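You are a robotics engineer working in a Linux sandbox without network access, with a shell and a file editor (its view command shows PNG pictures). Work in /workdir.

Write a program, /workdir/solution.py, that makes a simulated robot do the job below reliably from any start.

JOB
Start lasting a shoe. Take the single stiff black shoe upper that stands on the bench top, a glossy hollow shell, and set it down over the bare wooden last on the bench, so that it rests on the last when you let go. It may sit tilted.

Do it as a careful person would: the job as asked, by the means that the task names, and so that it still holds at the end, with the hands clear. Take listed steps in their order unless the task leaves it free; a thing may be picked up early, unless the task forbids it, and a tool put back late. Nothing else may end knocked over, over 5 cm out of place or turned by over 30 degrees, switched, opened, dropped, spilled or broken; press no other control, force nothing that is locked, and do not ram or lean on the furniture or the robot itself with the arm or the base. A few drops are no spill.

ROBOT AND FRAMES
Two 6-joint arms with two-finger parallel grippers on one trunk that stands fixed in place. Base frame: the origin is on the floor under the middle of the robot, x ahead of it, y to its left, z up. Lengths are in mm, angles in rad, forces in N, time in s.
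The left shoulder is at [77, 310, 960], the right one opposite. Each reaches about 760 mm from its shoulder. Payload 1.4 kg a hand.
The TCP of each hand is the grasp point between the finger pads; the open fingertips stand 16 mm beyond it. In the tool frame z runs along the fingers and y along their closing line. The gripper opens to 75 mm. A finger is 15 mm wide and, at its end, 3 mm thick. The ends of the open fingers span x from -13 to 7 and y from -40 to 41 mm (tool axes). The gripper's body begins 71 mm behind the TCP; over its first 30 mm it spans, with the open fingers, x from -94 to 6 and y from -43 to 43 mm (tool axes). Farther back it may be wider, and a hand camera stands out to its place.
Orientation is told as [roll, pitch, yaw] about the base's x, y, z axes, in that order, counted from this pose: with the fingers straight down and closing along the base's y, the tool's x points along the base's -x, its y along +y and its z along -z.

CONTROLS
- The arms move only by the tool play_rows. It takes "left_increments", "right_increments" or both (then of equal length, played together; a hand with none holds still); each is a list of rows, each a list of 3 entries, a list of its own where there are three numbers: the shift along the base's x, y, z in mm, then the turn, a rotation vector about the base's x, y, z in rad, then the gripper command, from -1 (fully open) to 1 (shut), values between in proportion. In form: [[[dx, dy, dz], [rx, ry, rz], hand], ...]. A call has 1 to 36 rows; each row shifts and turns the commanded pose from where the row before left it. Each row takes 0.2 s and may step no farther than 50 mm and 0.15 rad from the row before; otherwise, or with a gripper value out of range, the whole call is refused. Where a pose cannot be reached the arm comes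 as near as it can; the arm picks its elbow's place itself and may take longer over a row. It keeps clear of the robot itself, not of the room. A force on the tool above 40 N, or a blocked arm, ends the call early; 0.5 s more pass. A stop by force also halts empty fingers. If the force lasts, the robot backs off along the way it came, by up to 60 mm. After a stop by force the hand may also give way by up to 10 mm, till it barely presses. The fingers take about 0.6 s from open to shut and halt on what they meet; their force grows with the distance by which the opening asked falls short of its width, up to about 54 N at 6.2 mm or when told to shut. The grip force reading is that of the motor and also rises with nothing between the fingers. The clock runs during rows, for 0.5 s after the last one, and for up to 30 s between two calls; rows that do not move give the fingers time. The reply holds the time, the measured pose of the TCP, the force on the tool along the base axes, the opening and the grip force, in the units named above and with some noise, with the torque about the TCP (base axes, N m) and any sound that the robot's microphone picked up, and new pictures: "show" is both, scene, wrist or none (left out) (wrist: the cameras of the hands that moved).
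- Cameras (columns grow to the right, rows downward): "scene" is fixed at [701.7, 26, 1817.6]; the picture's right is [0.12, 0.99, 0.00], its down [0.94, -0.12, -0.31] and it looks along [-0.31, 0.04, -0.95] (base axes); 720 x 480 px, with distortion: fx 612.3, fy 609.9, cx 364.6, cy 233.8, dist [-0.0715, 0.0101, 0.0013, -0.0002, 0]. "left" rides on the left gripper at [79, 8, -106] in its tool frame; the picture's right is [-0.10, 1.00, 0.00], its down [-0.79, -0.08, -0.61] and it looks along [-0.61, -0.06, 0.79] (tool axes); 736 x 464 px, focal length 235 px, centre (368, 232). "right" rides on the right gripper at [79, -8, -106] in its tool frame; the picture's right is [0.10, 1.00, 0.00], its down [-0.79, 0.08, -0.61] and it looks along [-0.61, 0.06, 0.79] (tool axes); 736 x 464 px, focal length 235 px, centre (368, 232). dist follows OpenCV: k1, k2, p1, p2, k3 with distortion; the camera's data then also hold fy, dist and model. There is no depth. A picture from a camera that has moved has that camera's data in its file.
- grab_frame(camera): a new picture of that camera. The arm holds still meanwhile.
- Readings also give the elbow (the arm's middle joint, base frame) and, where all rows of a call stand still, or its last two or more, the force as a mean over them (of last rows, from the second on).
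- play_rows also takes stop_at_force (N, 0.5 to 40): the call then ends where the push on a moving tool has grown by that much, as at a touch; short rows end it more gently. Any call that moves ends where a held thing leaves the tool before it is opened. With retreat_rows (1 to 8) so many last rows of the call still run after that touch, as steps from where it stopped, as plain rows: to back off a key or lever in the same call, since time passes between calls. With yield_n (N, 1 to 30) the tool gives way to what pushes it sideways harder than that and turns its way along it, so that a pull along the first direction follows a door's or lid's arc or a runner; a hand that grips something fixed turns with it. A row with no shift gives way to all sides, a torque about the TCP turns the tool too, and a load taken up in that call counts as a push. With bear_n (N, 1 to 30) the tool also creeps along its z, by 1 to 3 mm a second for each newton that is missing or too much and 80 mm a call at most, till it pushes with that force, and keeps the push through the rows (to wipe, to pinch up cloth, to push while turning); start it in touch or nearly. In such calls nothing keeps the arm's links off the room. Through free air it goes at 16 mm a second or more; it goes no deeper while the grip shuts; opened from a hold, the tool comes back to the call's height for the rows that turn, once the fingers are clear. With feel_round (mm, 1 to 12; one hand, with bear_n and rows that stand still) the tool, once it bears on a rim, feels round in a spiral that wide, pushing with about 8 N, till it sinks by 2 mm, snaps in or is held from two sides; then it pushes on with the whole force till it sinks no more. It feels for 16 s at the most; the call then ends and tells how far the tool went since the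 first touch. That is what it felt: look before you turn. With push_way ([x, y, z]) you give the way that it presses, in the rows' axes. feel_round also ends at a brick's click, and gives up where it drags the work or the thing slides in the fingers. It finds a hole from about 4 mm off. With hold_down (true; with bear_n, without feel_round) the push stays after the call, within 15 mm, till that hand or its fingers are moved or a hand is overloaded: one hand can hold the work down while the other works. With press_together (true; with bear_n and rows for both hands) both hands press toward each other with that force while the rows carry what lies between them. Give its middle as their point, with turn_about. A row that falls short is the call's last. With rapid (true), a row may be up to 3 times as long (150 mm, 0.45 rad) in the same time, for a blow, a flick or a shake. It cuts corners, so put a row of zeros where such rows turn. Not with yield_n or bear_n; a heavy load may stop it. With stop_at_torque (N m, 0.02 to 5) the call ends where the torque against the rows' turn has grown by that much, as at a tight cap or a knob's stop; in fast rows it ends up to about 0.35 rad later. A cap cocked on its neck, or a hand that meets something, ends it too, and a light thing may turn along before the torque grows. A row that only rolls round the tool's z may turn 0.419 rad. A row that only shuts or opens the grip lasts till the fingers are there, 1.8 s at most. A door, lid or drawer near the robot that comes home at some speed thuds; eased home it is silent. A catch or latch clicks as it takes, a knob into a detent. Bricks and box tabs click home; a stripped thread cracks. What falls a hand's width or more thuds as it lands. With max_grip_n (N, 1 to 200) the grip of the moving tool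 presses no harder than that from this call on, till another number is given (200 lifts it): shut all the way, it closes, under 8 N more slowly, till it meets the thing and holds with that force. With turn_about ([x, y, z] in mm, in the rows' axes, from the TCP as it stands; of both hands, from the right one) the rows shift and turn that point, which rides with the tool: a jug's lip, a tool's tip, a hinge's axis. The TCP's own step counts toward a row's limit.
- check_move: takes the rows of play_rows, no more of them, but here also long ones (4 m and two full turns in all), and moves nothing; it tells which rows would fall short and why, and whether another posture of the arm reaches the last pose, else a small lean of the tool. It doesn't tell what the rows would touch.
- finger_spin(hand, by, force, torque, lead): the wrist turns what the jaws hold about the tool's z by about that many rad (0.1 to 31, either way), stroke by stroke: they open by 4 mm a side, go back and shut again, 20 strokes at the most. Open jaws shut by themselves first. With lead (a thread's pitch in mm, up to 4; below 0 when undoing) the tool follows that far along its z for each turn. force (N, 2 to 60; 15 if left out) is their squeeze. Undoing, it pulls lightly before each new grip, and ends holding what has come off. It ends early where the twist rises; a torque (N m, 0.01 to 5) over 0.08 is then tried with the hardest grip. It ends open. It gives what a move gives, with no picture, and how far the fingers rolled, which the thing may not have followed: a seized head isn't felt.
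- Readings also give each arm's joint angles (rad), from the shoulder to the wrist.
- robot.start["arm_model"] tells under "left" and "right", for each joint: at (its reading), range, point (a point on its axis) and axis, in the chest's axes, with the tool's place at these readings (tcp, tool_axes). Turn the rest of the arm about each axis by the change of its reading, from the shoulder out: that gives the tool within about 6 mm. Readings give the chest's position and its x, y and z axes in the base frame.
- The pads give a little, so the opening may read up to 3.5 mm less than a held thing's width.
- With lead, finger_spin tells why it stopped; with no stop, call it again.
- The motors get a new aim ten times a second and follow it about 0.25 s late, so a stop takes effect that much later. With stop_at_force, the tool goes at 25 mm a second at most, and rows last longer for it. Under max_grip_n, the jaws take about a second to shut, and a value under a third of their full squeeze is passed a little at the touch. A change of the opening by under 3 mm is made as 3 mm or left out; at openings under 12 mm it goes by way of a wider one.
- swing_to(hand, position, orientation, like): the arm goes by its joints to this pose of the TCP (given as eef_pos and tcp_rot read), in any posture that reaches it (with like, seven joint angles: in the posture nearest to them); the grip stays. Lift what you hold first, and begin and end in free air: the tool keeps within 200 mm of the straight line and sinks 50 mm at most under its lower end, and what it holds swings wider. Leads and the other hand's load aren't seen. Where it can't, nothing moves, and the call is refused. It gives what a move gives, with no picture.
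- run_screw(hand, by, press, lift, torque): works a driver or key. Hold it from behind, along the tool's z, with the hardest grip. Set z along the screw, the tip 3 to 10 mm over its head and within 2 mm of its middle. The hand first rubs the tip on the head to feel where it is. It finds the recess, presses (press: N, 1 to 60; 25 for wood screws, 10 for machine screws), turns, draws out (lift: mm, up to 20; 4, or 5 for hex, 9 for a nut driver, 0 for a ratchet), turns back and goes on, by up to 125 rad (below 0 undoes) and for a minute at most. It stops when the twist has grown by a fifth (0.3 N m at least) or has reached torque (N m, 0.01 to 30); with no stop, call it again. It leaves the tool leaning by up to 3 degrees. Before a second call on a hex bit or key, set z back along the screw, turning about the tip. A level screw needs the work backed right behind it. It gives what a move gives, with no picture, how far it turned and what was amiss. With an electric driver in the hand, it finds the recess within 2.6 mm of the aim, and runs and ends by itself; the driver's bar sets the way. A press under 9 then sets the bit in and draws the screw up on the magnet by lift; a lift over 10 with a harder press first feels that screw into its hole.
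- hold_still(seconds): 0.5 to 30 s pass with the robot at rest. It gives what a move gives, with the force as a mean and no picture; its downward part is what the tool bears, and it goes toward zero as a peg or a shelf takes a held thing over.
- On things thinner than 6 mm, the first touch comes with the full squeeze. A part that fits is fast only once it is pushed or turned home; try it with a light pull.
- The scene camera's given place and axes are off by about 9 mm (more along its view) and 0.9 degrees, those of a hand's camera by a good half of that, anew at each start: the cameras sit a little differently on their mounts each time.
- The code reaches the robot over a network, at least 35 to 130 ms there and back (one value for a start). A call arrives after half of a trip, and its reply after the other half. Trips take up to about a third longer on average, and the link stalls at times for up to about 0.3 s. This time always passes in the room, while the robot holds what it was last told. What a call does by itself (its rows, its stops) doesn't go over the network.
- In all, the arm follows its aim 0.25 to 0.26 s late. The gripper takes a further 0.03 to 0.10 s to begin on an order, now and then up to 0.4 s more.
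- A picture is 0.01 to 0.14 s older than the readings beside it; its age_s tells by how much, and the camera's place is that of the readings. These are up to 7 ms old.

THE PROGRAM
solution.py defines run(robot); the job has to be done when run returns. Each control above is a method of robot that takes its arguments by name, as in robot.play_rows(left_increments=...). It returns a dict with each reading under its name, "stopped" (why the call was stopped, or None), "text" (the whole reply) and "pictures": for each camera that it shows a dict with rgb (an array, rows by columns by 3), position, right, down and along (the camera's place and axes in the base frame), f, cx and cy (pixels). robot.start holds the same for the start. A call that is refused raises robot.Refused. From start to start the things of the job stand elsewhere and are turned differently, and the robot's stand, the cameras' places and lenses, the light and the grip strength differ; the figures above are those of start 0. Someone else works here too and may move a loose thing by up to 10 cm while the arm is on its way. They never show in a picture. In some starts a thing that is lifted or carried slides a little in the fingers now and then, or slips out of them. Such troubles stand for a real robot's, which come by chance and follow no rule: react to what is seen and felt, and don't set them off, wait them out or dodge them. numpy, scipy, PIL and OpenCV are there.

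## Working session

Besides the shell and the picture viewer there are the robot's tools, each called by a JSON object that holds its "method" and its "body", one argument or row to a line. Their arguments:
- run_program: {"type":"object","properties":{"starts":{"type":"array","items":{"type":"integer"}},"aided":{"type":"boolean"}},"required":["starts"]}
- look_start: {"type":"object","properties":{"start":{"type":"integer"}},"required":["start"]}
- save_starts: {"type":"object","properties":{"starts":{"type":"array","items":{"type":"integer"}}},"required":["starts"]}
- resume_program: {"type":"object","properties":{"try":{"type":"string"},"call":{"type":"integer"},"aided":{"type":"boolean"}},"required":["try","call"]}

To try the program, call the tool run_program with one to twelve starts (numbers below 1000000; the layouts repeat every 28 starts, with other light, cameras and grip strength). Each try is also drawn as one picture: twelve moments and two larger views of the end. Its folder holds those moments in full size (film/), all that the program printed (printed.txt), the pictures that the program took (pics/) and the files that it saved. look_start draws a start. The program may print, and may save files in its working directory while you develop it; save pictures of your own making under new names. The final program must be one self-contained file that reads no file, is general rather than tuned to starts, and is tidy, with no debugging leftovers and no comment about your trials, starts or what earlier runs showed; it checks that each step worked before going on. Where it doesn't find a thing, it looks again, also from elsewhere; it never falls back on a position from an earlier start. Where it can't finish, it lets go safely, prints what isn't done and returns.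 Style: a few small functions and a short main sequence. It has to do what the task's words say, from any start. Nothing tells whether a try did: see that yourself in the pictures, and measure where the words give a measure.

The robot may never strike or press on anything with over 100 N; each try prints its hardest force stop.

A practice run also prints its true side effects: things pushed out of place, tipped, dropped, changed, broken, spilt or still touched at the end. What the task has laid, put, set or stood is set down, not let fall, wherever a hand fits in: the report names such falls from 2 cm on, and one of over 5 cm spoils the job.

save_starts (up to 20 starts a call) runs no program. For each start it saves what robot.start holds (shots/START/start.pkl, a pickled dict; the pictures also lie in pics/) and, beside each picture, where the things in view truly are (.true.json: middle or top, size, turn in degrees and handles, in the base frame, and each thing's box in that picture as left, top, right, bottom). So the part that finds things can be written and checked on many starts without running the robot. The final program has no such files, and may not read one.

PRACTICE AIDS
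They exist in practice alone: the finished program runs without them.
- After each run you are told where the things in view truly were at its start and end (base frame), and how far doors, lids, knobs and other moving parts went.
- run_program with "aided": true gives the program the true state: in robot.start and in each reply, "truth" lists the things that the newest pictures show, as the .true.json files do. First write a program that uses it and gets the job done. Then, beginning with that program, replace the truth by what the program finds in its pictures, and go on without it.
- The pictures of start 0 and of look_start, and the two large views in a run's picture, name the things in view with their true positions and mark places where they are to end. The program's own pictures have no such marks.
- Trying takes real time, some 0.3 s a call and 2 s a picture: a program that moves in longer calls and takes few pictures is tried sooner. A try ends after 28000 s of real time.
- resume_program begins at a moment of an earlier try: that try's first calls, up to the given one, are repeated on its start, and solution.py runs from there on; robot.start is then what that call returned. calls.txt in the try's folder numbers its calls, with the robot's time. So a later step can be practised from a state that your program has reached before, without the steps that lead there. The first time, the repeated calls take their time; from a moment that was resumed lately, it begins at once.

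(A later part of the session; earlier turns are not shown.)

```bash
cd /workdir/dev; sed -n 330,680p main.py
```

```text
# ---------------------------------------------------------------- pictures

def camera_pose(picture):
    return pose(picture["position"], np.c_[picture["right"], picture["down"], picture["along"]])


def sample(image, pixels, order=0):
    return map_coordinates(image, [pixels[..., 1], pixels[..., 0]], order=order, mode="nearest")


class View:
    """A picture with its camera. The camera rides on pivot, which is off by error."""

    def __init__(self, name, picture, pivot, mount, error, arms, wood):
        self.name, self.spread = name, np.repeat((5, 0.009) if name == "scene" else (6, 0.035), 3)
        self.focal = np.array([picture["f"], picture.get("fy", picture["f"])])
        self.centre = np.array([picture["cx"], picture["cy"]])
        self.rgb = picture["rgb"]
        if "dist" in picture:
            lens = np.r_[np.c_[np.diag(self.focal), self.centre], [[0, 0, 1]]]
            self.rgb = cv2.undistort(self.rgb, lens, np.array(picture["dist"], float))
        self.pivot, self.mount, self.error, self.camera = pivot, mount, error, nudge(pivot, error) @ mount
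        self.blind = np.zeros(self.rgb.shape[:2], np.uint8)
        for part in (part for arm in arms for part in arm.parts()):
            pixels, depth = self.project(part)
            if depth.min() > 15:
                cv2.fillConvexPoly(self.blind, cv2.convexHull(pixels.astype(np.int32)), 1)
        self.blind = cv2.dilate(self.blind, np.ones((15, 15)))
        self.read_colours(wood)

    def corrected(self, error):
        view = copy(self)
        view.error, view.camera = error, nudge(self.pivot, error) @ self.mount
        return view

    def project(self, points):
        local = (points - self.camera[:3, 3]) @ self.camera[:3, :3]
        return local[..., :2] / np.maximum(local[..., 2:], 10) * self.focal + self.centre, local[..., 2]

    def sees(self, pixels):
        inside = (pixels > 3).all(-1) & (pixels < np.array(self.blind.shape[::-1]) - 4).all(-1)
        return inside & (sample(self.blind, pixels) == 0)

    def read_colours(self, wood):
        """Maps of what looks like the upper, the last and bare bench, judged against the bench's colour, wood."""
        logs = np.log(cv2.GaussianBlur(self.rgb.astype(np.float32), (0, 0), 0.8) + 8)
        if wood is None:
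            pixels = self.project(box(range(430, 640, 7), range(-400, 400, 7), (BENCH,)))[0]
            bench = logs[tuple(pixels[self.sees(pixels)].astype(int).T[::-1])]
            if len(bench) < 20:
                raise Setback("the bench is out of view")
            wood = np.median(bench[bench[:, 0] > np.percentile(bench[:, 0], 85) - 0.6], 0)
        self.wood = wood
        red, green, blue = np.moveaxis(logs - wood, -1, 0)
        yellow = green - 0.62 * red - 0.38 * blue
        self.cue = {
            "upper": np.clip(1.15 - 1.15 * np.exp(red), 0, 1) * np.clip(0.25 + (blue - red) / 0.55, 0, 1),
            "last": np.clip(yellow / 0.05, 0, 1) * np.clip((red + 0.9) / 0.4, 0, 1) * np.clip((red - blue + 0.25) / 0.15, 0, 1)}
        bare = (np.abs(cv2.blur(yellow, (5, 5))) < 0.025) & (np.abs(red - blue) < 0.18) & (red > -0.7)
        self.bare = cv2.medianBlur(bare.astype(np.uint8), 9)

    def draw(self, thing):
        """The thing's depth picture: infinite beside it."""
        pixels, depth = self.project(thing.surface())
        corners = np.dstack([8 * pixels, depth])
        beside = np.roll(corners, -1, 1)
        quads = np.stack([corners[:-1], beside[:-1], beside[1:], corners[1:]], 2).reshape(-1, 4, 3)
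        quads = quads[quads[..., 2].min(1) > 10]
        outlines, depth = np.round(quads[..., :2]).astype(np.int32), quads[..., 2].mean(1)
        image = np.full(self.blind.shape, np.inf, np.float32)
        for k in np.argsort(-depth):
            cv2.fillConvexPoly(image, outlines[k], float(depth[k]), 8, 3)
        return image

    def outline(self, thing, depths):
        """The pieces of the thing's outline in sight: middle in space and in the picture, outward normal, length."""
        name, points = thing.name, thing.surface()
        pixels, depth = self.project(points)
        beside = np.roll(pixels, -1, 1)
        a, b = beside[1:] - pixels[:-1], pixels[1:] - beside[:-1]
        facing = np.sign(a[..., 0] * b[..., 1] - a[..., 1] * b[..., 0])
        ring, rib = np.diff(np.pad(facing, ((1, 1), (0, 0))), axis=0) != 0, facing != np.roll(facing, 1, 1)
        ends = np.r_[points[ring], points[:-1][rib]], np.r_[np.roll(points, -1, 1)[ring], points[1:][rib]]
        middle, run = (ends[0] + ends[1]) / 2, self.project(ends[1])[0] - self.project(ends[0])[0]
        pixels, depth = self.project(middle)
        length = np.linalg.norm(run, axis=1) + 1e-9
        normal = run[:, ::-1] * (1, -1) / length[:, None]
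        covered = [np.isfinite(sample(depths[name], pixels + s * normal)).astype(int) for s in (-2, 2)]
        normal *= (covered[0] - covered[1])[:, None]
        keep = normal.any(1) & (length > 0.5) & (depth > 18) & self.sees(pixels)
        for other in set(depths) - {name}:
            for s in (-3, 3):
                keep &= sample(depths[other], pixels + s * normal) > depth
        return middle[keep], pixels[keep], normal[keep], length[keep]

    def edges(self, cue, pixels, normal, reach):
        """How far along each normal the cue falls off, and how clearly."""
        half = max(2, reach // 5)
        steps = np.arange(-reach - half, reach + half + 1)
        line, along = pixels[:, None] + steps[:, None] * normal[:, None], (normal[:, ::-1] * (1, -1))[:, None]
        profile = np.mean([sample(cue, line + s * along, 1) for s in (-1.5, 0, 1.5)], 0)
        drop = sum(np.roll(profile, s, 1) - np.roll(profile, -s, 1) for s in range(1, half + 1))[:, half:-half] / half
        steps = steps[half:-half]
        best = np.clip(np.argmax(drop * np.exp(-0.7 * (steps / reach) ** 2), 1), 1, len(steps) - 2)
        before, peak, after = (drop[np.arange(len(best)), best + s] for s in (-1, 0, 1))
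        return steps[best] + np.clip((after - before) / np.maximum(4 * peak - 2 * before - 2 * after, 1e-3), -0.5, 0.5), peak

    def slope(self, points, normal):
        """Pixels moved along the normals for each mm that the points move."""
        local = (points - self.camera[:3, 3]) @ self.camera[:3, :3]
        scaled = normal * self.focal / local[:, 2:]
        return np.c_[scaled, -(scaled * local[:, :2]).sum(1) / local[:, 2]] @ self.camera[:3, :3].T

    def match(self, thing, reach):
        """Slide the thing's silhouette over the picture: the best score, and the thing moved on the bench to match."""
        mask = np.isfinite(self.draw(thing))[::2, ::2].astype(np.float32)
        band = cv2.dilate(mask, np.ones((9, 9))) - mask
        if mask.sum() < 30:
            return 0.0, thing
        x, y, w, h = cv2.boundingRect((mask + band).astype(np.uint8))
        score, r = 0, reach // 2
        for part, image in ((mask, self.cue[thing.name] - 0.5), (band, 0.5 - np.maximum(*self.cue.values()))):
            image = np.pad(np.where(self.blind, 0, image)[::2, ::2], r).astype(np.float32)
            score = score + cv2.matchTemplate(image[y:y + h + 2 * r, x:x + w + 2 * r], part[y:y + h, x:x + w] / part.sum(), cv2.TM_CCORR)
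        _, best, _, at = cv2.minMaxLoc(score)
        middle = thing.pose[:3, 3] + (0, 0, 30)
        pixel = self.project(middle)[0] + 2 * (np.array(at) - r)
        ray = self.camera[:3, :3] @ np.r_[(pixel - self.centre) / self.focal, 1]
        shift = self.camera[:3, 3] + ray * (middle[2] - self.camera[2, 3]) / min(ray[2], -0.05) - middle
        return best, replace(thing, pose=pose(shift * (1, 1, 0)) @ thing.pose)


# How far a thing may be off: its shift, turn and give.
STANDING = np.array([15, 15, 0.7, 0.006, 0.006, 0.15, 0.1])
LOOSE = np.array([12, 12, 12, 0.1, 0.1, 0.1, 0.1])

# How far edges are sought in each pass of a fit, in pixels.
NEAR = 10, 7, 5, 4, 4
FARTHER = 20, 20, 14, *NEAR
FAR = 30, 30, 30, 20, 20, 14, 14, 10, 10, 7, *NEAR


def variance(*spreads):
    return np.diag(np.concatenate(spreads) ** 2)


def true_mount(view, opening):
    """Where a hand's camera sits on its tool, told by the outline of the fingers before the pale wall."""
    grey = np.log(cv2.GaussianBlur(view.rgb.mean(2), (0, 0), 0.8) + 8)
    dark = np.clip((np.percentile(grey, 80) - grey) / 0.9, 0, 1)
    sides = np.array([(1, 1, 1), (1, -1, 1)])[:, None, None]
    points, ahead = (apply(view.pivot, (sides * (FINGER[:-1] + t[:, None, None] * np.diff(FINGER, axis=0) + (0, opening / 2, 0))
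                                        ).reshape(-1, 3)) for t in np.linspace(0.15, 0.85, 5) + [[0], [0.01]])
    error, side = np.zeros(6), np.repeat((1, -1), len(points) // 2)[:, None]
    for reach in (16, 16, 10, 6, 4):
        pixels = view.project(points)[0]
        run = view.project(ahead)[0] - pixels
        normal = side * run[:, ::-1] * (1, -1) / np.linalg.norm(run, axis=1, keepdims=True)
        off, clear = view.edges(dark, pixels, normal, reach)
        slope, weight = view.slope(points, normal), np.clip(clear / 0.3, 0, 1) ** 2 / (1 + (off / (0.3 * reach)) ** 2)
        error = error - np.r_[np.linalg.solve(slope.T * weight @ slope + 0.3 * np.eye(3), slope.T * weight @ off + 0.3 * error[:3]), 0, 0, 0]
        view = view.corrected(error)
    return np.linalg.inv(view.pivot) @ view.camera


@dataclass
class Fit:
    """The things and the cameras' errors that explain some views."""

    things: list
    errors: np.ndarray
    doubt: np.ndarray     # their covariance
    matched: np.ndarray   # mm of outline, by thing and view
    in_sight: np.ndarray

    def share(self, n):
        """How much of a thing's outline matches in its worst view; short stretches count for little."""
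        return ((self.matched[n] + 100) / (self.in_sight[n] + 100)).min()

    def or_better(self, other, n, gain):
        return other if other.share(n) > self.share(n) and other.matched[n].sum() > self.matched[n].sum() + gain else self


def fit(views, things, doubt, reaches):
    """Fit the things, and the cameras' errors, to the edges in the views; doubt is their covariance beforehand."""
    guesses, split = things, 7 * len(things)
    prior = np.linalg.inv(doubt)
    total, support = np.zeros(len(prior)), np.zeros((2, len(things), len(views)))
    errors = first = np.array([view.error for view in views])
    for reach in reaches:
        matrix, vector = prior, -prior @ total
        for v, view in enumerate(views):
            view = view.corrected(errors[v])
            depths = {thing.name: view.draw(thing) for thing in things}
            for n, thing in enumerate(things):
                points, pixels, normal, length = view.outline(thing, depths)
                per_mm = view.focal[0] / view.project(points)[1]
                grain = np.maximum(0.8 * per_mm, 1)  # pixels to a step of the search: close edges are sought farther
                off, clear = view.edges(view.cue[thing.name], pixels, normal * grain[:, None], reach)
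                slope, noise = view.slope(points, normal / grain[:, None]), np.hypot(1, per_mm) / grain
                weight = np.clip(clear / 0.3, 0, 1) ** 2 * length / grain / 20 / noise**2 / (1 + (off / (0.3 * reach)) ** 2)
                rows = np.zeros((len(points), len(prior)))
                rows[:, 7 * n:7 * n + 7] = np.c_[slope, np.cross(points - thing.pose[:3, 3], slope),
                                                 (slope * thing.flattening(points)).sum(1) / (1 - thing.give)]
                rows[:, split + 6 * v:split + 6 * v + 6] = -np.c_[slope, np.cross(points - view.pivot[:3, 3], slope)]
                matrix, vector = matrix + rows.T @ (rows * weight[:, None]), vector + rows.T @ (weight * off)
                support[:, n, v] = (length / per_mm)[(np.abs(off) < 1.8 * noise) & (clear > 0.15)].sum(), (length / per_mm).sum()
        total += np.linalg.solve(matrix, vector)
        things = [replace(thing, pose=nudge(thing.pose, step[:6]), give=np.clip(thing.give + step[6], 0, 0.6))
                  for thing, step in zip(guesses, total[:split].reshape(-1, 7))]
        errors = first + total[split:].reshape(-1, 6)
    return Fit(things, errors, np.linalg.inv(matrix), *support)


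def search(views, name):
    """Seek a thing standing anywhere on the bench, in one view after the other; None if it is in none."""
    for view in views:
        xs, pitch = ((520,), 180) if view.name == "scene" else (range(400, 700, 70), 70)
        reach = 2 * int(0.36 * pitch * view.focal[0] / (view.camera[2, 3] - BENCH))
        guesses = level(*box(xs, range(-450, 451, pitch), np.arange(24) * np.pi / 12).T)
        tried, best = [], (0, None)
        for _, thing in sorted((view.match(Thing(name, T), reach) for T in guesses), key=lambda match: -match[0]):
            if len(tried) < 6 and all(size(between(thing.pose, T)) > 60 for T in tried):
                tried.append(thing.pose)
                found = fit([view], [thing], variance(STANDING, view.spread), NEAR)
                matched, in_sight = found.matched.sum(), found.in_sight.sum()
                score = view.corrected(found.errors[0]).match(found.things[0], 2)[0] + matched / (in_sight + 100)
                on_bench = (np.abs(found.things[0].pose[:2, 3] - (550, 0)) < (250, 600)).all()
                if on_bench and matched > max(250, 0.68 * in_sight) and score > best[0]:
                    best = score, found.things[0]
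        if best[1]:
            return best[1]


def leanings(T):
    """The ways in which the upper may lie on the last or lean against it, over the place and heading of T."""
    for pitch, roll in product((0.22, -0.15), (0, 0.65, -0.4)):
        turn = Rotation.from_euler("xyz", (roll, pitch, 0)).as_matrix()
        yield Thing("upper", below(T) @ pose((50 * pitch, -25 * roll, 24 + 70 * pitch + 9 * abs(roll)), turn))


# ---------------------------------------------------------------- what is known

class Cell:
    """The arms, the cameras and what they have shown of the bench."""

    def __init__(self, robot):
        self.robot, self.arms = robot, {name: Arm(robot, name) for name in SIDE}
        self.told = {"scene": np.eye(4)} | {name: np.linalg.inv(arm.read()) @ camera_pose(robot.start["pictures"][name])
                                            for name, arm in self.arms.items()}
        self.mounts = dict(self.told)  # each camera's pose on its pivot, as told and as found
        self.errors = {"scene": np.zeros(6)} | {name: arm.error for name, arm in self.arms.items()}
        self.wood = {}  # the bench's colour in each camera, as seen at the latest survey
        self.upper = self.last = None
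        self.pivots = self.doubt = None  # at the latest fit: the cameras' pivots, the covariance of the last and the errors
        self.misses = 0  # surveys that have failed in a row
        self.trim = 0.0  # mm by which the seat is moved across the last, away from where the upper has slid off
        self.tried = np.zeros(2 * len(PINCHES))  # how often each arm has used each pinch: a second try goes another way

    def view(self, name):
        picture = self.robot.grab_frame(camera=name)["pictures"][name]
        pivot = camera_pose(picture) @ np.linalg.inv(self.told[name])
        view = View(name, picture, pivot, self.mounts[name], self.errors[name].copy(), self.arms.values(), self.wood.get(name))
        self.wood[name] = view.wood
        return view

    def views(self):
        return [self.view(name) for name in self.errors]

    def calibrate(self):
        for name, arm in self.arms.items():
            arm.swing(arm.UPRIGHT)
            self.mounts[name] = true_mount(self.view(name), arm.opening())

    def follow(self, views, guesses, reaches=FARTHER):
        """Fit the upper from the first guess that matches well, and the last, which is sought anew if it has been moved."""
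        drift = [view.spread * min(0.02 + size(between(pivot, view.pivot)) / 300, 0.6) for view, pivot in zip(views, self.pivots)]
        doubt, best = self.doubt + variance(0.03 * STANDING, *drift), None

        def fitted(upper, last=None):
            spread = variance(STANDING if upper.grip is None and height(upper.pose) < 3 else LOOSE)
            rest = block_diag(variance(STANDING), doubt[7:, 7:]) if last else doubt
            return fit(views, [upper, last or self.last], block_diag(spread, rest), reaches)

        for upper in guesses:
            best = best.or_better(fitted(upper), 0, 40) if best else fitted(upper)
            if best.share(0) > 0.8:
                break
        if best and best.share(1) < 0.8:
            best = best.or_better(fitted(best.things[0], self.last), 1, 150)
        if best and best.share(1) < 0.55:
            best = best.or_better(fitted(best.things[0], search(views, "last") or self.last), 1, 150)
        if not best or best.share(0) < 0.6 or best.matched[0].sum() < 300:
            raise Setback("the upper was not found")
        if best.share(1) < 0.4 and best.in_sight[1].max() > 300:
            raise Setback("the last was not found")
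        (self.upper, self.last), self.doubt, self.pivots = best.things, best.doubt[7:, 7:], [view.pivot for view in views]
        for name, error in zip(self.errors, best.errors):
            self.errors[name][:] = error

    def gap(self, points):
        """How far these points are from the last, seen from above."""
        x, y, _ = np.moveaxis(apply(np.linalg.inv(self.last.pose), points), -1, 0)
        return np.hypot(np.maximum(np.abs(x) - 80, 0), y) - 45

    def at_rest(self, T):
        """The loose upper at about this pose: flat on the bench unless the last can bear it."""
        return Thing("upper", T if height(T) > 6 and self.gap(apply(T, RIM)).min() < 10 else below(T))

    def whereabouts(self, views):
        """Guesses at the loose upper: where it was just seen, then wherever it shows, then on the last."""
        if self.upper:
            yield self.at_rest(self.upper.pose)
        found = search(views, "upper")
        if found:
            yield found
            yield from (self.at_rest(thing.pose) for thing in leanings(found.pose))
        yield from leanings(self.last.pose)

    def survey(self):
        """Find both things and the free strip of the bench, with the arms out of the way; after a miss, from elsewhere."""
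        afresh, aside = self.misses or not self.last, (0, 0.25, -0.25)[self.misses % 3]
        self.misses += 1
        for arm in self.arms.values():
            arm.swing(arm.REST + (aside, 0, 0, 0, 0, 0))
        for error in self.errors.values() if afresh else ():
            error[:] = 0
        self.wood.clear()
        views = self.views()
        if afresh:
            self.pivots, self.doubt = [view.pivot for view in views], variance(STANDING, *(view.spread for view in views))
            self.last = search(views, "last") or self.last
        if not self.last:
            raise Setback("the last was not found")
        self.follow(views, self.whereabouts(views), FAR if afresh else FARTHER)
        self.map_bench(views[0].corrected(self.errors["scene"]))
        self.misses = 0

    def map_bench(self, view):
        """Mark where the bench is free, and the near and far edge of the free strip."""
        covered = np.isfinite(view.draw(self.upper)) | np.isfinite(view.draw(self.last))
        self.overview, self.free = view, view.bare | cv2.dilate(covered.astype(np.uint8), np.ones((21, 21)))
        xs = np.arange(250, 900, 5)
        pixels = view.project(box(xs, range(-330, 331, 5), (BENCH,)).reshape(len(xs), -1, 3))[0]
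        seen = view.sees(pixels)
        taken = xs[(sample(self.free, pixels) & seen).sum(1) <= 0.85 * seen.sum(1)]
        middle = (self.upper.pose[0, 3] + self.last.pose[0, 3]) / 2
        self.near, self.far = taken[taken < middle].max(initial=xs[0]), taken[taken > middle].min(initial=xs[-1])
```

```bash
cd /workdir/dev; sed -n 680,1000p main.py; cat tail.py; cat exp_loop.py; cat heel.py
```

```text
    def headroom(self, points, over_last=True):
        """How far each set of points is above the height that is safe over the last and the back row."""
        safe = BACK_ROW - 4 * np.maximum(self.far - 10 - points[..., 0], 0)
        if over_last:
            safe = np.maximum(safe, 98 - 3 * np.maximum(self.gap(points) - 35, 0))
        return (points[..., 2] - BENCH - np.maximum(safe, 0)).min(-1)


# ---------------------------------------------------------------- planning

def ease(cell, T):
    """For one or many poses of the upper, by arm and pinch: the least margin, of joints or room, in taking it there."""
    tools, single = T[..., None, :, :] @ PINCHES, T.ndim == 2
    hands = apply(tools, HAND)
    free = (cell.headroom(hands, not single) > -15) & (hands[..., 2].min(-1) > BENCH + 8) & (np.abs(hands[..., 1]).max(-1) < 620)
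    gap = np.where(free, np.minimum(PINCH_ROOM, room(cell.last, tools) if single else 15), 0)
    over = raised(below(T), np.maximum(-cell.headroom(apply(below(T), np.r_[RIM, 0.6 * RIM])), LOW))
    steps = (tools, 0), (tools @ STAND_OFF, 0.03), (over[..., None, :, :] @ PINCHES, 0), (tools @ LOOK_OFF, 0.3)
    return np.concatenate([np.min([(gap - 4) / 25] + [arm.solve(step)[1] + spare for step, spare in steps], 0)
                           for arm in cell.arms.values()], -1)


def marked_down(margins, flaw):
    """Margins that count for less the greater the flaw, yet stay enough."""
    return np.minimum(margins, ENOUGH + (np.minimum(margins, 0.35) - ENOUGH) / (1 + flaw))


def free_spots(cell):
    """Poses at which the upper may stand on the bench."""
    x, y, yaw = np.meshgrid(cell.near + np.array([100, 130, 160]), range(-400, 401, 40), np.arange(24) * np.pi / 12)
    spots = level(x.ravel(), y.ravel(), yaw.ravel())
    pixels = cell.overview.project(apply(spots, np.r_[RIM * (1, 1.1, 0), RIM * (0.6, 0.6, 0)]))[0]
    free = (sample(cell.free, pixels) & cell.overview.sees(pixels)).all(-1)
    return spots[free & (cell.headroom(apply(spots, np.r_[RIM, 0.6 * RIM])) > -30)]


def route(cell, arm, load, start, goal):
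    """The upper's way from over start to over goal, level and as low as is safe, and its least joint margin."""
    t = np.linspace(0, 1, 25)
    short = (heading(goal) - heading(start) + np.pi) % (2 * np.pi) - np.pi
    turn, bow, timing = box((short, short - np.copysign(2 * np.pi, short)), (0, -35, 35), (1, 0.45, 2.2)).T[..., None]
    x, y = start[:2, 3, None] + t * (goal - start)[:2, 3, None]
    x = x + bow * np.sin(np.pi * t)
    ways = level(x, y, heading(start) + turn * t**timing)
    lift = np.maximum(-cell.headroom(apply(ways, np.r_[RIM, 0.6 * RIM, apply(load, HAND)])), LOW)
    ways = raised(ways, (lift[:, None] - 14 * np.abs(t[:, None] - t) / t[1]).max(-1))
    margins = arm.solve(ways @ load)[1].min(-1)
    best = np.argmax(np.minimum(margins, 0.2) - 0.01 * np.abs(turn[:, 0]) - 0.001 * (ways[..., 2, 3] - BENCH).mean(-1)
                     - 0.005 * np.maximum(cell.near + 80 - x, 0).max(-1))
    return ways[best], margins[best]


def plan(cell):
    """The next move, if any is within reach: the arm, its pinch, and the spot on the bench, or None for the last."""
    upper, seat = cell.upper.pose, cell.last.pose @ SEAT
    spots = np.reshape([spot for spot in free_spots(cell) if size(between(upper, spot)) > 50], (-1, 4, 4))
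    here, elsewhere = marked_down(ease(cell, upper), 0.3 * cell.tried), ease(cell, spots)
    there = marked_down(ease(cell, seat), 0.3 * cell.tried + 200 * np.tile(PINCH_GIVE, 2) ** 2)
    options = [(margin, 0, k, None) for k, margin in enumerate(np.minimum(here, there)) if margin > ENOUGH]
    for moves in (1, 2, 3):
        onward = np.minimum(elsewhere, np.minimum(elsewhere, there).max(1, initial=-1)[:, None])
        there, margins = onward.max(0, initial=-1), np.minimum(here, onward)
        options += [(margins[n, k], 0.11 * moves + abs(spots[n, 1, 3]) / 10000, k, spots[n])
                    for n, k in np.argwhere(margins > ENOUGH)]

    def worth(margin, cost, *_):
        return min(margin, 0.28) + 0.02 * margin - cost

    best, move = -np.inf, None
    for margin, cost, k, spot in sorted(options, key=lambda option: -worth(*option))[:300]:
        if worth(margin, cost) <= best:
            break
        arm, load = list(cell.arms.values())[k // len(PINCHES)], PINCHES[k % len(PINCHES)]
        on_the_way = route(cell, arm, load, upper, seat if spot is None else spot)[1]
        if on_the_way > 0.02 and worth(min(margin, on_the_way + 0.05), cost) > best:
            best, move = worth(min(margin, on_the_way + 0.05), cost), (arm, load, spot)
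    if move:
        cell.tried += [arm is move[0] and size(between(load, move[1])) < 30 for arm in cell.arms.values() for load in PINCHES]
    return move


# ---------------------------------------------------------------- handling

def goal_of(cell, arm, spot):
    """The spot, or the seat: that a little away from the pinched side, for a slide that way leaves the wall in the jaws."""
    return cell.last.pose @ pose((0, cell.trim - np.sign(arm.load[1, 3]), 0)) @ SEAT if spot is None else spot


def trim_seat(cell):
    """Move the seat a little against the way in which the upper has left it."""
    drift = apply(np.linalg.inv(cell.last.pose) @ cell.upper.pose, MIDDLE) - apply(SEAT, MIDDLE)
    cell.trim = np.clip(cell.trim - 1.2 * np.sign(drift[1]), -2.4, 2.4)


def look_at_load(cell, arm):
    """Find the held upper, which may have slid in the fingers, and the last anew."""
    if not arm.holds():
        raise Setback("the upper is not between the fingers")
    grip = pose(cell.upper.grip[:3, 3], arm.load[:3, :3])
    slides = [pose((0, 0, -depth), (0, turn, 0)) for depth, turn in ((0, 0), (0, 0.3), (0, -0.3), (20, 0), (0, 0.6), (0, -0.6))]
    cell.follow(cell.views(), [Thing("upper", arm.tool() @ slide @ np.linalg.inv(arm.load), grip, give)
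                               for slide in slides for give in (cell.upper.give, 0.3)])
    arm.load = np.linalg.inv(cell.upper.pose) @ arm.tool()


def look_at_loose(cell):
    cell.follow(cell.views(), [cell.at_rest(cell.upper.pose), *leanings(cell.last.pose)])


def shut(cell, arm, load):
    arm.jaws(1)
    arm.load, cell.upper = load, replace(cell.upper, grip=load, give=0.05)


def lift(cell, arm, load):
    shut(cell, arm, load)
    arm.move([raised(arm.tool(), LOW)], 8)
    look_at_load(cell, arm)


def pick(cell, arm, load):
    """Come up to the upper, looking on the way, pinch its wall and lift it."""
    arm.jaws(JAWS_APART)
    arm.swing(arm.solve(raised(cell.upper.pose @ load @ LOOK_OFF, 50))[0])
    arm.load = load
    for back in (LOOK_OFF, STAND_OFF):
        arm.move([cell.upper.pose @ load @ back])
        look_at_loose(cell)
    arm.creep(cell.upper.pose @ load @ STAND_OFF)
    for _ in range(2):
        arm.creep(cell.upper.pose @ load)
        look_at_loose(cell)
        if np.linalg.norm(between(arm.tool(), cell.upper.pose @ load)[:3]) < 7:
            return lift(cell, arm, load)
    raise Setback("the fingers do not get round the wall")


def carry(cell, arm, spot):
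    """Take the upper over its goal, leg by leg; a new way is chosen if the last or the upper has shifted."""
    for _ in range(4):
        last, load = cell.last.pose, arm.load
        way, margin = route(cell, arm, load, cell.upper.pose, goal_of(cell, arm, spot))
        if margin < -0.07 or arm.solve(goal_of(cell, arm, spot) @ load)[1] < 0:
            break
        for leg in np.array_split(way, 1 + size(between(way[0], way[-1])) // 200):
            arm.move(leg @ load, 18)
            look_at_load(cell, arm)
            if max(size(between(last, cell.last.pose)), size(between(load, arm.load))) > 20:
                break
        else:
            return
    raise Setback("the goal is out of reach with this pinch")


def set_down(cell, arm, spot):
    """Lower the upper until it sits at its goal; if it comes down askew, lift it a little and lower it again."""
    if spot is not None and cell.gap(apply(spot, RIM)).min() < 45:
        raise Setback("the last is in the way")
    for above in (35, 10)[spot is not None:]:
        arm.creep(raised(goal_of(cell, arm, spot), above) @ arm.load)
        look_at_load(cell, arm)
    for again in range(3):
        for above in (10, 8, 3, 0):
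            arm.move([raised(goal_of(cell, arm, spot), above + 0.8 * again) @ arm.load], 4)
        look_at_load(cell, arm)
        miss = between(np.eye(4), np.linalg.inv(goal_of(cell, arm, spot)) @ cell.upper.pose)
        if (np.abs(miss) < (1 + 0.3 * again) * SET_WITHIN).all():
            return
    if size(miss) > 25:
        raise Setback("the upper does not come down where it should")


def stays(cell, arm):
    """Open the jaws by degrees and watch the upper: False as soon as it begins to slide off the last."""
    for grip in (0.85, 0.7, 0.55, JAWS_APART):
        arm.jaws(grip)
        look_at_loose(cell)
        drift = between(SEAT, np.linalg.inv(cell.last.pose) @ cell.upper.pose)
        if size(drift) > 22 or drift[1] - drift[0] > 10:  # back and to the left, it would soon drop round the last's heel
            return False
    return True


def settle(cell, arm, first_load):
    """Set the upper on the last; if it does not stay and its wall is still in the jaws, lift it and set it anew."""
    for _ in range(4):
        set_down(cell, arm, None)
        if stays(cell, arm):
            return
        load = pose((np.linalg.inv(cell.upper.pose) @ arm.tool())[:3, 3], arm.load[:3, :3])
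        if (np.linalg.inv(first_load) @ load)[2, 3] < -7:
            return
        trim_seat(cell)
        lift(cell, arm, load)
    raise Setback("the upper does not stay on the last")


def caught(cell, arm):
    """Look how the upper lies: may its wall still be between the open fingers?"""
    with suppress(Setback):
        look_at_loose(cell)
    gap = apply(np.linalg.inv(cell.upper.pose) @ arm.tool(), box((-7, 7), (-12, 0, 12), range(-12, 17, 7)))
    return SKIN["upper"].query(gap)[0].min() < 8


def let_go(cell, arm):
    """Open the jaws, slide them off the wall the way it lies, and shut them to tell that the upper has stayed behind."""
    arm.jaws(JAWS_APART)
    for beyond in (25, 30, 36):
        if not caught(cell, arm):
            break
        tip, stations = apply(arm.tool(), np.array([0, 0, 16])), np.arange(160) / 10
        station = stations[np.argmin(np.linalg.norm(apply(cell.upper.pose, TOP_RIM(stations)) - tip, axis=1))]
        arm.creep(pose(apply(cell.upper.pose @ pinch(station, 0, 1), np.array([0, 0, -beyond])) - tip) @ arm.tool())
    shut(cell, arm, arm.load)
    if arm.holds():
        raise Setback("the upper has come along with the hand")
    arm.move([raised(arm.tool(), 70)])
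    arm.load, arm.grip = None, -1.0


def put_back(cell, arm):
    """Stand the held upper on a near spot that is free and within reach, or else right below."""
    here = arm.tool() @ np.linalg.inv(arm.load)
    spots = sorted((spot for spot in free_spots(cell) if arm.solve(spot @ arm.load)[1] > ENOUGH),
                   key=lambda spot: size(between(here, spot)))[:40]
    routes = [route(cell, arm, arm.load, here, spot) for spot in spots]
    with suppress(Setback):
        if routes:
            arm.move(max(routes, key=lambda option: round(min(option[1], 0), 2))[0] @ arm.load, 18)
        look_at_load(cell, arm)
    under = below(arm.tool() @ np.linalg.inv(arm.load))
    cell.upper = Thing("upper", goal_of(cell, arm, None) if cell.gap(apply(under, RIM / 2)).min() < 35 else under)
    with suppress(Setback):
        arm.creep(cell.upper.pose @ arm.load)


def clear_hands(cell):
    """After a setback: put down what is held and take the hand away."""
    for arm in cell.arms.values():
        if arm.holds():
            put_back(cell, arm)
        if arm.load is not None:
            let_go(cell, arm)


def seating(cell):
    """Whether the upper rests over the last, and whether it does so squarely and clear of the bench."""
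    T = np.linalg.inv(cell.last.pose) @ cell.upper.pose
    x, y, z = apply(T, MIDDLE)
    over = np.hypot(x, y) < 50 and z > 35 and abs(heading(T)) < 0.6
    return over, over and abs(x) < 32 and abs(y) < 16 and z > 58 and apply(T, RIM)[:, 2].min() > 4


def move_upper(cell, arm, load, spot):
    pick(cell, arm, load)
    carry(cell, arm, spot)
    if spot is None:
        settle(cell, arm, load)
    else:
        set_down(cell, arm, spot)
    let_go(cell, arm)


def run(robot):
    cell = Cell(robot)
    cell.calibrate()
    for rounds_left in reversed(range(ROUNDS)):
        try:
            clear_hands(cell)
            cell.survey()
            over, square = seating(cell)
            if over:
                trim_seat(cell)
            move = None if square or rounds_left <= 3 * over else plan(cell)
            if not move:
                print("The upper rests on the last." if over else "Not done: the upper could not be set on the last.")
                return
            move_upper(cell, *move)
        except (Setback, robot.Refused) as setback:
            print("Setback:", setback)
    print("Not done: the upper was not seen resting on the last.")


# ======== practice logging
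import sys, pickle, traceback, time, os
_N=[0]; _TRUTH={}; _LOG=[]; _CELL=[]; _FITS=[]; _KEEP=[False]
def _fmt(T):
    e=np.degrees(Rotation.from_matrix(T[:3,:3]).as_euler('xyz'))
    return '(%.0f %.0f %.0f|%.0f %.0f %.0f)'%(*T[:3,3],*e)
def _overlay(view,things):
    im=(255*(view.rgb/255.)**0.7).astype(np.uint8)
    depths={t.name:view.draw(t) for t in things}
    for t in things:
        for p in view.outline(t,depths)[1]: cv2.circle(im,tuple(int(v) for v in np.round(p)),1,(255,0,0) if t.name=='upper' else (0,255,0),-1)
    c,_=cv2.findContours(view.blind,cv2.RETR_LIST,cv2.CHAIN_APPROX_NONE); cv2.drawContours(im,c,-1,(0,128,255),1)
    out=np.zeros((480,736,3),np.uint8); h,w=min(480,im.shape[0]),min(736,im.shape[1]); out[:h,:w]=im[:h,:w]
    return out
_fit=fit
def fit(views,things,*a):
    r=_fit(views,things,*a)
    if len(things)==2: _FITS.append((things,r))
    return r
def _true():
    if len(_TRUTH)<2: return None
    T=level(*_TRUTH['L']['centre'][:2],np.radians(_TRUTH['L']['yaw'])); c=apply(np.linalg.inv(T),np.array(_TRUTH['U']['centre'],float))
    return np.round(c).astype(int).tolist(),round((_TRUTH['U']['yaw']-_TRUTH['L']['yaw']+180)%360-180),_TRUTH['U']['tilt']
_follow=Cell.follow
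def _logged(self,views,guesses,*a):
    _FITS.clear(); t=time.process_time(); why=None
    try: _follow(self,views,guesses,*a)
    except Setback as e: why=e
    _N[0]+=1; who=[n for n in (fr.name for fr in traceback.extract_stack()[-2::-1]) if not n.startswith('look_at')][0]
    if _FITS:
        things,r=max(_FITS,key=lambda f:1e6*(f[1].things[0] is self.upper)+f[1].matched[0].sum()); U,L=r.things
        rel=np.linalg.inv(L.pose)@U.pose; c=apply(np.linalg.inv(L.pose),(lambda p:p+U.give*U.flattening(p))(apply(U.pose,np.array([0,0,29.]))))
        s='#%d/%d %s n%d %.0fs U%s g%.2f rel%s c%s d%.0f/%.0f '%(_N[0],_CALLS[0],who,len(_FITS),time.process_time()-t,_fmt(U.pose),U.give,_fmt(rel),np.round(c).astype(int).tolist(),*(size(between(a.pose,b.pose)) for a,b in zip(_FITS[0][0],r.things)))
        s+=' | '.join('%.2f '%r.share(n)+' '.join('%s%d/%d'%(v.name[0],a,b) for v,a,b in zip(views,r.matched[n],r.in_sight[n])) for n in (0,1))
        for v,e in zip(views,r.errors):
            arm=self.arms.get(v.name)
            if arm and U.grip is not None and arm.grip==1 and _CELL: s+=' hold'+_fmt(np.linalg.inv(_CELL[1])@np.linalg.inv(U.pose)@nudge(v.pivot,e))
        if _true(): s+='\n      TRUE c%s dyaw %.0f tilt %s'%_true()+' last %s %s'%(_TRUTH['L']['centre'],_TRUTH['L']['yaw'])
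        print(s+(' ! %s'%why if why else ''),file=_F,flush=True)
        cv2.imwrite('o%02d.jpg'%_N[0],np.hstack([_overlay(v.corrected(e),r.things) for v,e in zip(views,r.errors)])[...,::-1])
        _LOG.append(dict(n=_N[0],who=who,before=[vars(t) for t in things],after=[vars(t) for t in r.things],errs=r.errors,truth=dict(_TRUTH),matched=r.matched,in_sight=r.in_sight,ok=not why,tries=len(_FITS),
            views=[dict(name=v.name,png=cv2.imencode('.jpg',v.rgb,[1,96])[1],focal=v.focal,centre=v.centre,pivot=v.pivot,mount=v.mount,blind=np.packbits(v.blind),shape=v.blind.shape,error=v.error,wood=v.wood) for v in views] if _KEEP[0] or why or len(_FITS)>2 else None))
    if why: raise why
Cell.follow=_logged
_plan=plan
def plan(cell):
    _save(cell); m=_plan(cell)
    if m: _CELL[:]=cell,m[1]
    print('PLAN',m and '%s %s %s near/far %s %s'%(m[0].name,np.argmin(np.abs(PINCHES-m[1]).sum((1,2))),None if m[2] is None else _fmt(m[2]),cell.near,cell.far),file=_F,flush=True)
    return m
_CALLS=[0]; _MOVES=[]
def _save(cell):
    d=dict(cell={k:v for k,v in vars(cell).items() if k not in('robot','arms','upper','last','overview')},upper=vars(cell.upper),last=vars(cell.last),overview=vars(cell.overview) if hasattr(cell,'overview') else None,
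      arms={n:{k:({a:b for a,b in v.items() if a!='pictures'} if k=='reading' else v) for k,v in vars(a).items() if k!='robot'} for n,a in cell.arms.items()},load=_CELL[1] if _CELL else None)
    if d['overview']: d['overview']={k:v for k,v in d['overview'].items() if k not in('cue','rgb')}
    if _KEEP[0]: pickle.dump(d,open('state%d.pkl'%_CALLS[0],'wb'))
def _restore(robot,path):
    d=pickle.load(open(path,'rb')); cell=Cell.__new__(Cell); vars(cell).update(d['cell'],robot=robot,upper=Thing(**d['upper']),last=Thing(**d['last']),arms={})
    cell.overview=View.__new__(View); vars(cell.overview).update(d['overview'] or {})
    for n,v in d['arms'].items():
        a=cell.arms[n]=Arm.__new__(Arm); vars(a).update(v,robot=robot); cell.errors[n]=a.error
    _CELL[:]=cell,d['load']
    return cell
_look=look_at_load
def look_at_load(cell,*a,**k):
    r=_look(cell,*a,**k); _save(cell); return r
_print=print
def print(*a,**k):
    _print(*a,**k)
    if 'file' not in k: _print('>>',*a,file=_F,flush=True)
class _Spy:
    def __init__(s,r): s.r=r; s.start=r.start; s.Refused=r.Refused
    def __getattr__(s,n):
        def f(**k):
            out=getattr(s.r,n)(**k); _CALLS[0]+=1
            t=out.get('truth'); t=t.get('things',[]) if isinstance(t,dict) else t
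            for x in t or []:
                if 'stiffened' in x['name']: _TRUTH['U']=x
                if 'flat last' in x['name']: _TRUTH['L']=x
            if n=='play_rows':
                _MOVES.append((k,{a:b for a,b in out.items() if a not in('pictures','truth')}))
                h='left' if 'left_increments' in k else 'right'
                who=[fr.name for fr in traceback.extract_stack()[-5:-2]]
                print('   .',_CALLS[0],out['time_s'],'<'.join(who[::-1]),h[0],len(k[h+'_increments']),out[h+'_eef_pos'],'F',out[h+'_force'],'w',out[h+'_grip_width'],out[h+'_grasp_force'],out['stopped'] or '',*[l for l in out['text'].split('\n') if 'ound' in l or 'short' in l or 'reach' in l],file=_F)
            return out
        return f
_run=run
def run(robot):
    global _F
    _F=open('log.txt','w')
    try: _run(_Spy(robot))
    except Exception: _print(traceback.format_exc().strip().split('\n')[-1]); traceback.print_exc(file=_F)
    pickle.dump(_LOG,open('fits.pkl','wb')); pickle.dump(({a:b for a,b in robot.start.items() if a not in('pictures','truth')},_MOVES),open('moves.pkl','wb')); _F.close()
def _rel(cell):
    T=np.linalg.inv(cell.last.pose)@cell.upper.pose
    return np.r_[T[:3,3],Rotation.from_matrix(T[:3,:3]).as_euler('xyz',degrees=True),apply(T,RIM)[:,2].min()]
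_stays=stays; _EV=[]; _PROV=[None]
def stays(cell,arm):
    a=_rel(cell); t=_true(); r=_stays(cell,arm); b=_rel(cell)
    _EV.append('  set (%.0f %.0f %.0f|%.0f %.0f) %s -> w%.0f (%.0f %.0f %.0f|%.0f %.0f) %s %s'%(*a[:5],t[0],arm.opening(),*b[:5],_true()[0],'stays' if r else 'SLIDES'))
    if _PROV[0] is not None: cell.trim=np.zeros(3); _PROV[0]=None
    return r
def _run(robot):
    rng=np.random.default_rng(int(os.getcwd().split('start')[-1])); cell=Cell(robot); cell.calibrate(); n=0; done=0
    for r in range(14):
        try:
            clear_hands(cell); cell.survey(); over,square=seating(cell)
            _EV.append('survey %s %s'%(_true(),'A' if square else 'over' if over else 'off'))
            open('ev.txt','w').write('\n'.join(_EV)+'\n')
            if square: done+=1
            if done>=3: break
            if over: trim_seat(cell)
            move=plan(cell)
            if not move: _EV.append('no plan'); break
            if move[2] is None and (square or n==0):
                n+=1; side=np.sign(move[1][1,3]); _PROV[0]=1
                cell.trim=np.array([rng.uniform(-4,4),side*(-1 if rng.random()<.7 else 1)*rng.uniform(4,8),rng.uniform(0,2)])
                _EV.append('provoke p%d side %d %s'%(np.argmin(np.abs(PINCHES-move[1]).sum((1,2))),side,cell.trim.round(1)))
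            move_upper(cell,*move)
        except (Setback,robot.Refused) as e: print('Setback',e,file=_F); _EV.append('Setback %s'%e)
    open('ev.txt','w').write('\n'.join(_EV)+'\n')
from off import *
import sys
def rel(e):
    U,L=things(e); T=np.linalg.inv(L.pose)@U.pose
    return T
def line(T):
    e=Rotation.from_matrix(T[:3,:3]).as_euler('xyz',degrees=True); h=apply(T,TOP_RIM(np.array([6.5,8,0])))
    return '(%2.0f %4.1f %2.0f|%2.0f %2.0f %4.1f) L[%3.0f %4.1f %3.0f] H[%3.0f %4.1f %3.0f] F[%2.0f %4.1f %2.0f]'%(*T[:3,3],*e,*h.ravel())
if __name__=='__main__':
  for p in sorted(sum((glob.glob('/workdir/runs/%s*/fits.pkl'%a) for a in sys.argv[1:]),[])):
    E=pickle.load(open(p,'rb')); log=open(p.replace('fits.pkl','log.txt')).read().split('\n'); pin=None; info={}; n=0
    for l in log:
        if l.startswith('PLAN') and len(l.split())>2: pin=int(l.split()[2])
        if l.startswith('#'): n=int(l[1:].split('/')[0]); info[n]=[pin,None]
        if 'jaws<stays' in l: info[n][1]=float(l.split(' w ')[1].split()[0])
    E={e['n']:e for e in E}
    for n,(pin,w) in info.items():
        if w and w<8 and pin<=12:
            k=n+1
            while info[k][1] and info[k][1]>8: k+=1
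            print(p.split('/')[-2][4:],'p%d'%pin,line(rel(E[n])),'>',line(rel(E[n+1]))[:57],'> %d'%(k-n),line(rel(E[k]))[:24])
```

```bash
cd /workdir/dev; python3 heel.py 028 029 030 | sort -k2,2V
```

```text
start116 p0 (12  5.7 46| 7 15  0.7) L[-44 14.9 119] H[-64 -8.2 126] F[59 -0.9 68] > (13  5.5 46| 8 16  0.7) L[-42 13.4 121] H[-62 -9.7 127] F > 4 (13  5.3 46| 9 16  1.0) 
start130 p0 (16  6.4 46| 6 15  1.4) L[-41 15.9 119] H[-60 -7.5 126] F[63  0.9 69] > (15  6.2 45| 9 16  1.4) L[-40 13.0 120] H[-60 -10.4 126]  > 4 (15  6.3 45| 9 16  1.1) 
start144 p0 ( 9 11.6 47| 5 15  3.5) L[-49 19.5 120] H[-67 -4.5 127] F[56  8.2 71] > ( 9 10.8 47| 5 14  3.0) L[-50 19.1 119] H[-68 -4.8 126] F > 4 ( 7 10.6 46| 4 14  2.9) 
start144 p0 (12  7.7 45| 6 16  1.1) L[-45 17.0 118] H[-64 -6.3 125] F[59  1.7 67] > (11  7.3 45| 6 16  0.9) L[-45 17.6 119] H[-65 -5.6 126] F > 4 (11  7.5 45| 6 16  1.1) 
start144 p0 (12  7.9 45| 7 16  0.8) L[-44 17.3 119] H[-64 -5.9 126] F[59  1.4 67] > (17  6.0 46| 5 17 -0.6) L[-37 18.8 121] H[-57 -3.8 130] F > 2 (17  6.4 46|16 18 -0.2) 
start144 p0 (12 -2.7 49| 7 15  0.7) L[-45  6.6 122] H[-65 -16.5 128] F[59 -9.3 72] > (13 -2.2 48|12 16  0.2) L[-43  2.3 122] H[-64 -20.7 126]  > 2 (13  3.3 46|24 16 -3.3) 
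start144 p0 (15  0.1 48| 6 16  1.1) L[-41  9.5 121] H[-61 -13.8 128] F[62 -5.9 70] > (15 -1.4 48|12 18  4.1) L[-38 -0.4 124] H[-57 -24.7 130]  > 2 (16 -1.0 45|16 17  4.2) 
start153 p1 (12  7.4 45| 6 16  0.6) L[-44 17.3 119] H[-64 -5.8 126] F[59  1.0 68] > (14 10.3 42| 7 13  0.0) L[-46 20.4 113] H[-66 -2.5 118] F > 3 (12  9.3 38|-7 12  1.5) 
start153 p1 (12 10.5 48| 7 15  0.7) L[-45 20.2 121] H[-64 -3.0 127] F[59  4.1 71] > (11 11.1 44| 5 14 -0.3) L[-47 23.3 116] H[-67  0.5 123] F > 4 (10 11.4 44| 5 14 -0.4) 
start153 p1 (16 -2.0 45| 6 16  1.0) L[-40  7.8 119] H[-59 -15.5 126] F[63 -7.9 68] > (19 -2.8 45|13 16  2.1) L[-37 -0.5 119] H[-57 -24.1 124]  > 2 (17 -2.7 45|20 17  2.0) 
start157 p1 (14 11.6 47| 6 15  1.7) L[-44 20.9 120] H[-63 -2.6 126] F[60  6.5 70] > (-16 11.9 14|-3 -5  5.8) L[-96 23.6  61] H[-115 -0.8  64] > 1 (-16 11.9 14|-3 -5  5.8)
start153 p2 (17  0.2 48| 6 15  1.1) L[-40  9.6 121] H[-59 -13.6 128] F[64 -5.7 71] > (17  4.1 45|12 17  1.6) L[-38  7.6 120] H[-58 -15.9 125]  > 4 (17  3.6 45|14 17  1.8) 
start25213 p2 (14  4.2 47| 7 16  0.3) L[-43 14.0 120] H[-63 -9.0 127] F[60 -2.7 70] > (12  5.4 45|12 16  0.7) L[-43  9.8 119] H[-64 -13.4 124]  > 4 (12  5.4 45|12 16  0.6) 
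start30817 p2 (14  3.9 46| 6 16  1.2) L[-43 13.2 120] H[-62 -10.1 127] F[61 -2.0 69] > (16  7.6 45|11 17  1.3) L[-39 12.0 120] H[-58 -11.3 126]  > 4 (16  7.5 44|11 17  1.3) 
start151 p4 (13  4.6 46| 7 15  1.1) L[-45 13.9 119] H[-64 -9.4 125] F[59 -1.5 69] > (13  5.6 45|12 16  1.3) L[-43  9.4 120] H[-62 -13.9 125]  > 4 (13  6.3 45|14 17  1.6) 
start151 p4 (13  7.7 46| 7 16  0.6) L[-43 17.4 120] H[-62 -5.7 127] F[60  1.2 69] > (16 13.5 42|-4 17 -0.7) L[-39 34.1 114] H[-58 12.0 125] F > 1 (16 13.5 42|-4 17 -0.7) 
start151 p4 (14 -1.7 47| 7 15  1.5) L[-44  7.0 120] H[-63 -16.4 126] F[61 -7.5 70] > (14 -0.4 45|14 16  1.5) L[-41  1.3 120] H[-61 -22.1 125]  > 2 (14  0.0 44|19 16  1.6) 
start159 p4 (11  1.2 48| 6 15  0.9) L[-46 10.9 122] H[-65 -12.3 128] F[58 -4.8 71] > (10  7.3 46|12 15 -0.4) L[-47 12.4 119] H[-68 -10.3 124]  > 4 (11  7.4 46|12 15 -0.7) 
start22411 p4 (14  5.1 46| 6 16  1.4) L[-42 14.1 120] H[-61 -9.3 127] F[61 -0.7 68] > (14  4.7 44|10 16  2.6) L[-42  8.7 119] H[-61 -15.1 124]  > 4 (14  5.1 45|11 17  3.2) 
start118 p6 (14  6.2 47| 7 16  1.0) L[-42 15.0 121] H[-62 -8.2 128] F[61 -0.3 70] > (14  7.9 45| 9 17  1.0) L[-40 14.6 121] H[-59 -8.6 127] F > 4 (15  8.1 46| 9 17  1.4) 
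start148 p10 (12 12.8 48| 6 15  0.9) L[-44 22.3 122] H[-64 -0.9 128] F[59  6.6 71] > ( 4 16.0 40|-22 14  6.2) L[-61 45.2 100] H[-77 24.0 117]  > 1 ( 4 16.0 40|-22 14  6.2)
start151 p10 (12  1.5 49| 7 16  1.4) L[-44 10.1 123] H[-63 -13.3 130] F[59 -4.5 71] > (16 -4.9 53| 6 14 -1.9) L[-41  8.1 125] H[-62 -14.2 132]  > 2 (12 -0.4 47|21 17 -3.1) 
start151 p10 (13  7.7 47| 6 15  0.1) L[-44 18.3 120] H[-64 -4.6 127] F[59  1.0 70] > (12  8.3 46| 6 16  0.4) L[-44 18.6 120] H[-64 -4.4 127] F > 4 (12  8.5 46| 6 16 -0.7) 
start159 p10 (12  8.3 49| 7 16  0.7) L[-44 17.6 123] H[-64 -5.5 129] F[59  1.8 71] > (11  8.1 49| 5 16  0.7) L[-45 19.2 123] H[-64 -3.9 130] F > 4 (10  7.8 49| 5 17  0.5) 
start159 p10 (17 -1.3 49| 7 16  1.0) L[-39  7.8 123] H[-58 -15.4 130] F[64 -7.6 72] > (17  0.5 46|11 17  1.4) L[-37  5.3 122] H[-56 -18.1 128]  > 2 (18  1.5 47|20 17  0.9) 
start155 p11 (13 10.1 47| 7 15  0.7) L[-44 19.8 120] H[-63 -3.4 127] F[60  3.8 70] > (12 11.1 45| 3 15 -0.8) L[-45 25.9 117] H[-64  3.4 125] F > 2 (-12  9.4 16|-3 -5  4.4)
start28015 p11 (14  5.3 46| 6 15  1.3) L[-43 14.6 120] H[-62 -8.7 126] F[61 -0.5 69] > (15  9.4 45|11 14 -1.1) L[-43 16.7 118] H[-64 -5.8 122] F > 2 (-10 12.0 16|-4 -5  6.0)
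start113 p12 (13  6.7 48| 7 16  1.3) L[-44 15.5 122] H[-63 -7.8 128] F[60  0.6 71] > (13  6.6 48| 6 16  1.0) L[-44 16.1 122] H[-63 -7.1 129] F > 4 (13  6.2 49| 6 16 -0.0) 
start115 p12 (15  4.6 46| 6 15  0.8) L[-42 14.5 119] H[-62 -8.7 126] F[62 -1.5 69] > (15  5.4 44| 5 16  1.5) L[-42 15.5 117] H[-61 -7.9 124] F > 4 (15  5.2 43| 4 16 -0.3) 
start148 p12 (15 -2.1 49| 6 15  1.0) L[-42  7.3 122] H[-61 -15.9 129] F[62 -8.2 72] > (14  4.6 45|16 16 -1.1) L[-41  6.7 120] H[-62 -15.7 123]  > 4 (15  3.8 45|17 16 -1.4) 
start151 p12 (14  0.6 48| 6 15  0.8) L[-43 10.3 122] H[-63 -12.9 129] F[60 -5.6 71] > (13  5.1 46| 9 16 -0.5) L[-43 13.1 120] H[-64 -9.7 126] F > 4 (13  5.2 46|10 16 -0.9) 
start159 p12 (14  6.4 46| 6 15  0.7) L[-43 16.4 120] H[-62 -6.8 126] F[61  0.3 69] > (13  8.3 43| 8 16  0.1) L[-42 16.6 118] H[-62 -6.4 124] F > 4 (13  7.9 44| 8 16 -0.6) 
start159 p12 (17 -0.1 47| 6 15  0.3) L[-39 10.2 120] H[-59 -12.8 127] F[64 -6.7 70] > (15  4.6 43|15 18 -0.9) L[-38  7.9 119] H[-59 -14.6 124]  > 2 (16  4.6 43|17 18 -0.9) 
start16808 p12 (15  3.9 47| 6 15  1.0) L[-42 13.6 119] H[-62 -9.7 126] F[62 -2.1 70] > (15  5.9 46|14 16 -0.3) L[-41  9.5 121] H[-62 -13.2 125]  > 3 (15  5.2 45|19 16 -0.8) 
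start16808 p12 (15  5.9 46| 6 15  0.7) L[-42 15.7 120] H[-62 -7.4 126] F[61 -0.4 70] > (15  6.3 46|13 15  1.0) L[-42  9.3 120] H[-62 -13.9 124]  > 4 (15  5.8 45|13 15  0.9) 
start2801 p12 (13  5.3 48| 7 16  1.5) L[-43 13.9 122] H[-62 -9.5 128] F[60 -0.7 70] > (13  9.6 45|11 15 -1.6) L[-44 17.2 119] H[-65 -5.2 123] F > 2 (-10 11.2 14|-5 -6  5.7)
start33619 p12 (15  4.7 46| 6 15  0.8) L[-42 14.6 119] H[-61 -8.6 125] F[62 -1.4 69] > (13  7.1 43| 8 16 -0.1) L[-42 16.0 118] H[-62 -6.9 124] F > 4 (14  6.9 43| 8 16 -1.3) 
start8403 p12 (15  3.9 44| 5 15  0.5) L[-43 15.0 117] H[-63 -8.0 123] F[61 -1.9 67] > (15  5.2 45|11 16  0.4) L[-41 11.0 119] H[-62 -12.1 124]  > 4 (15  4.7 45|14 15  0.8) 
```

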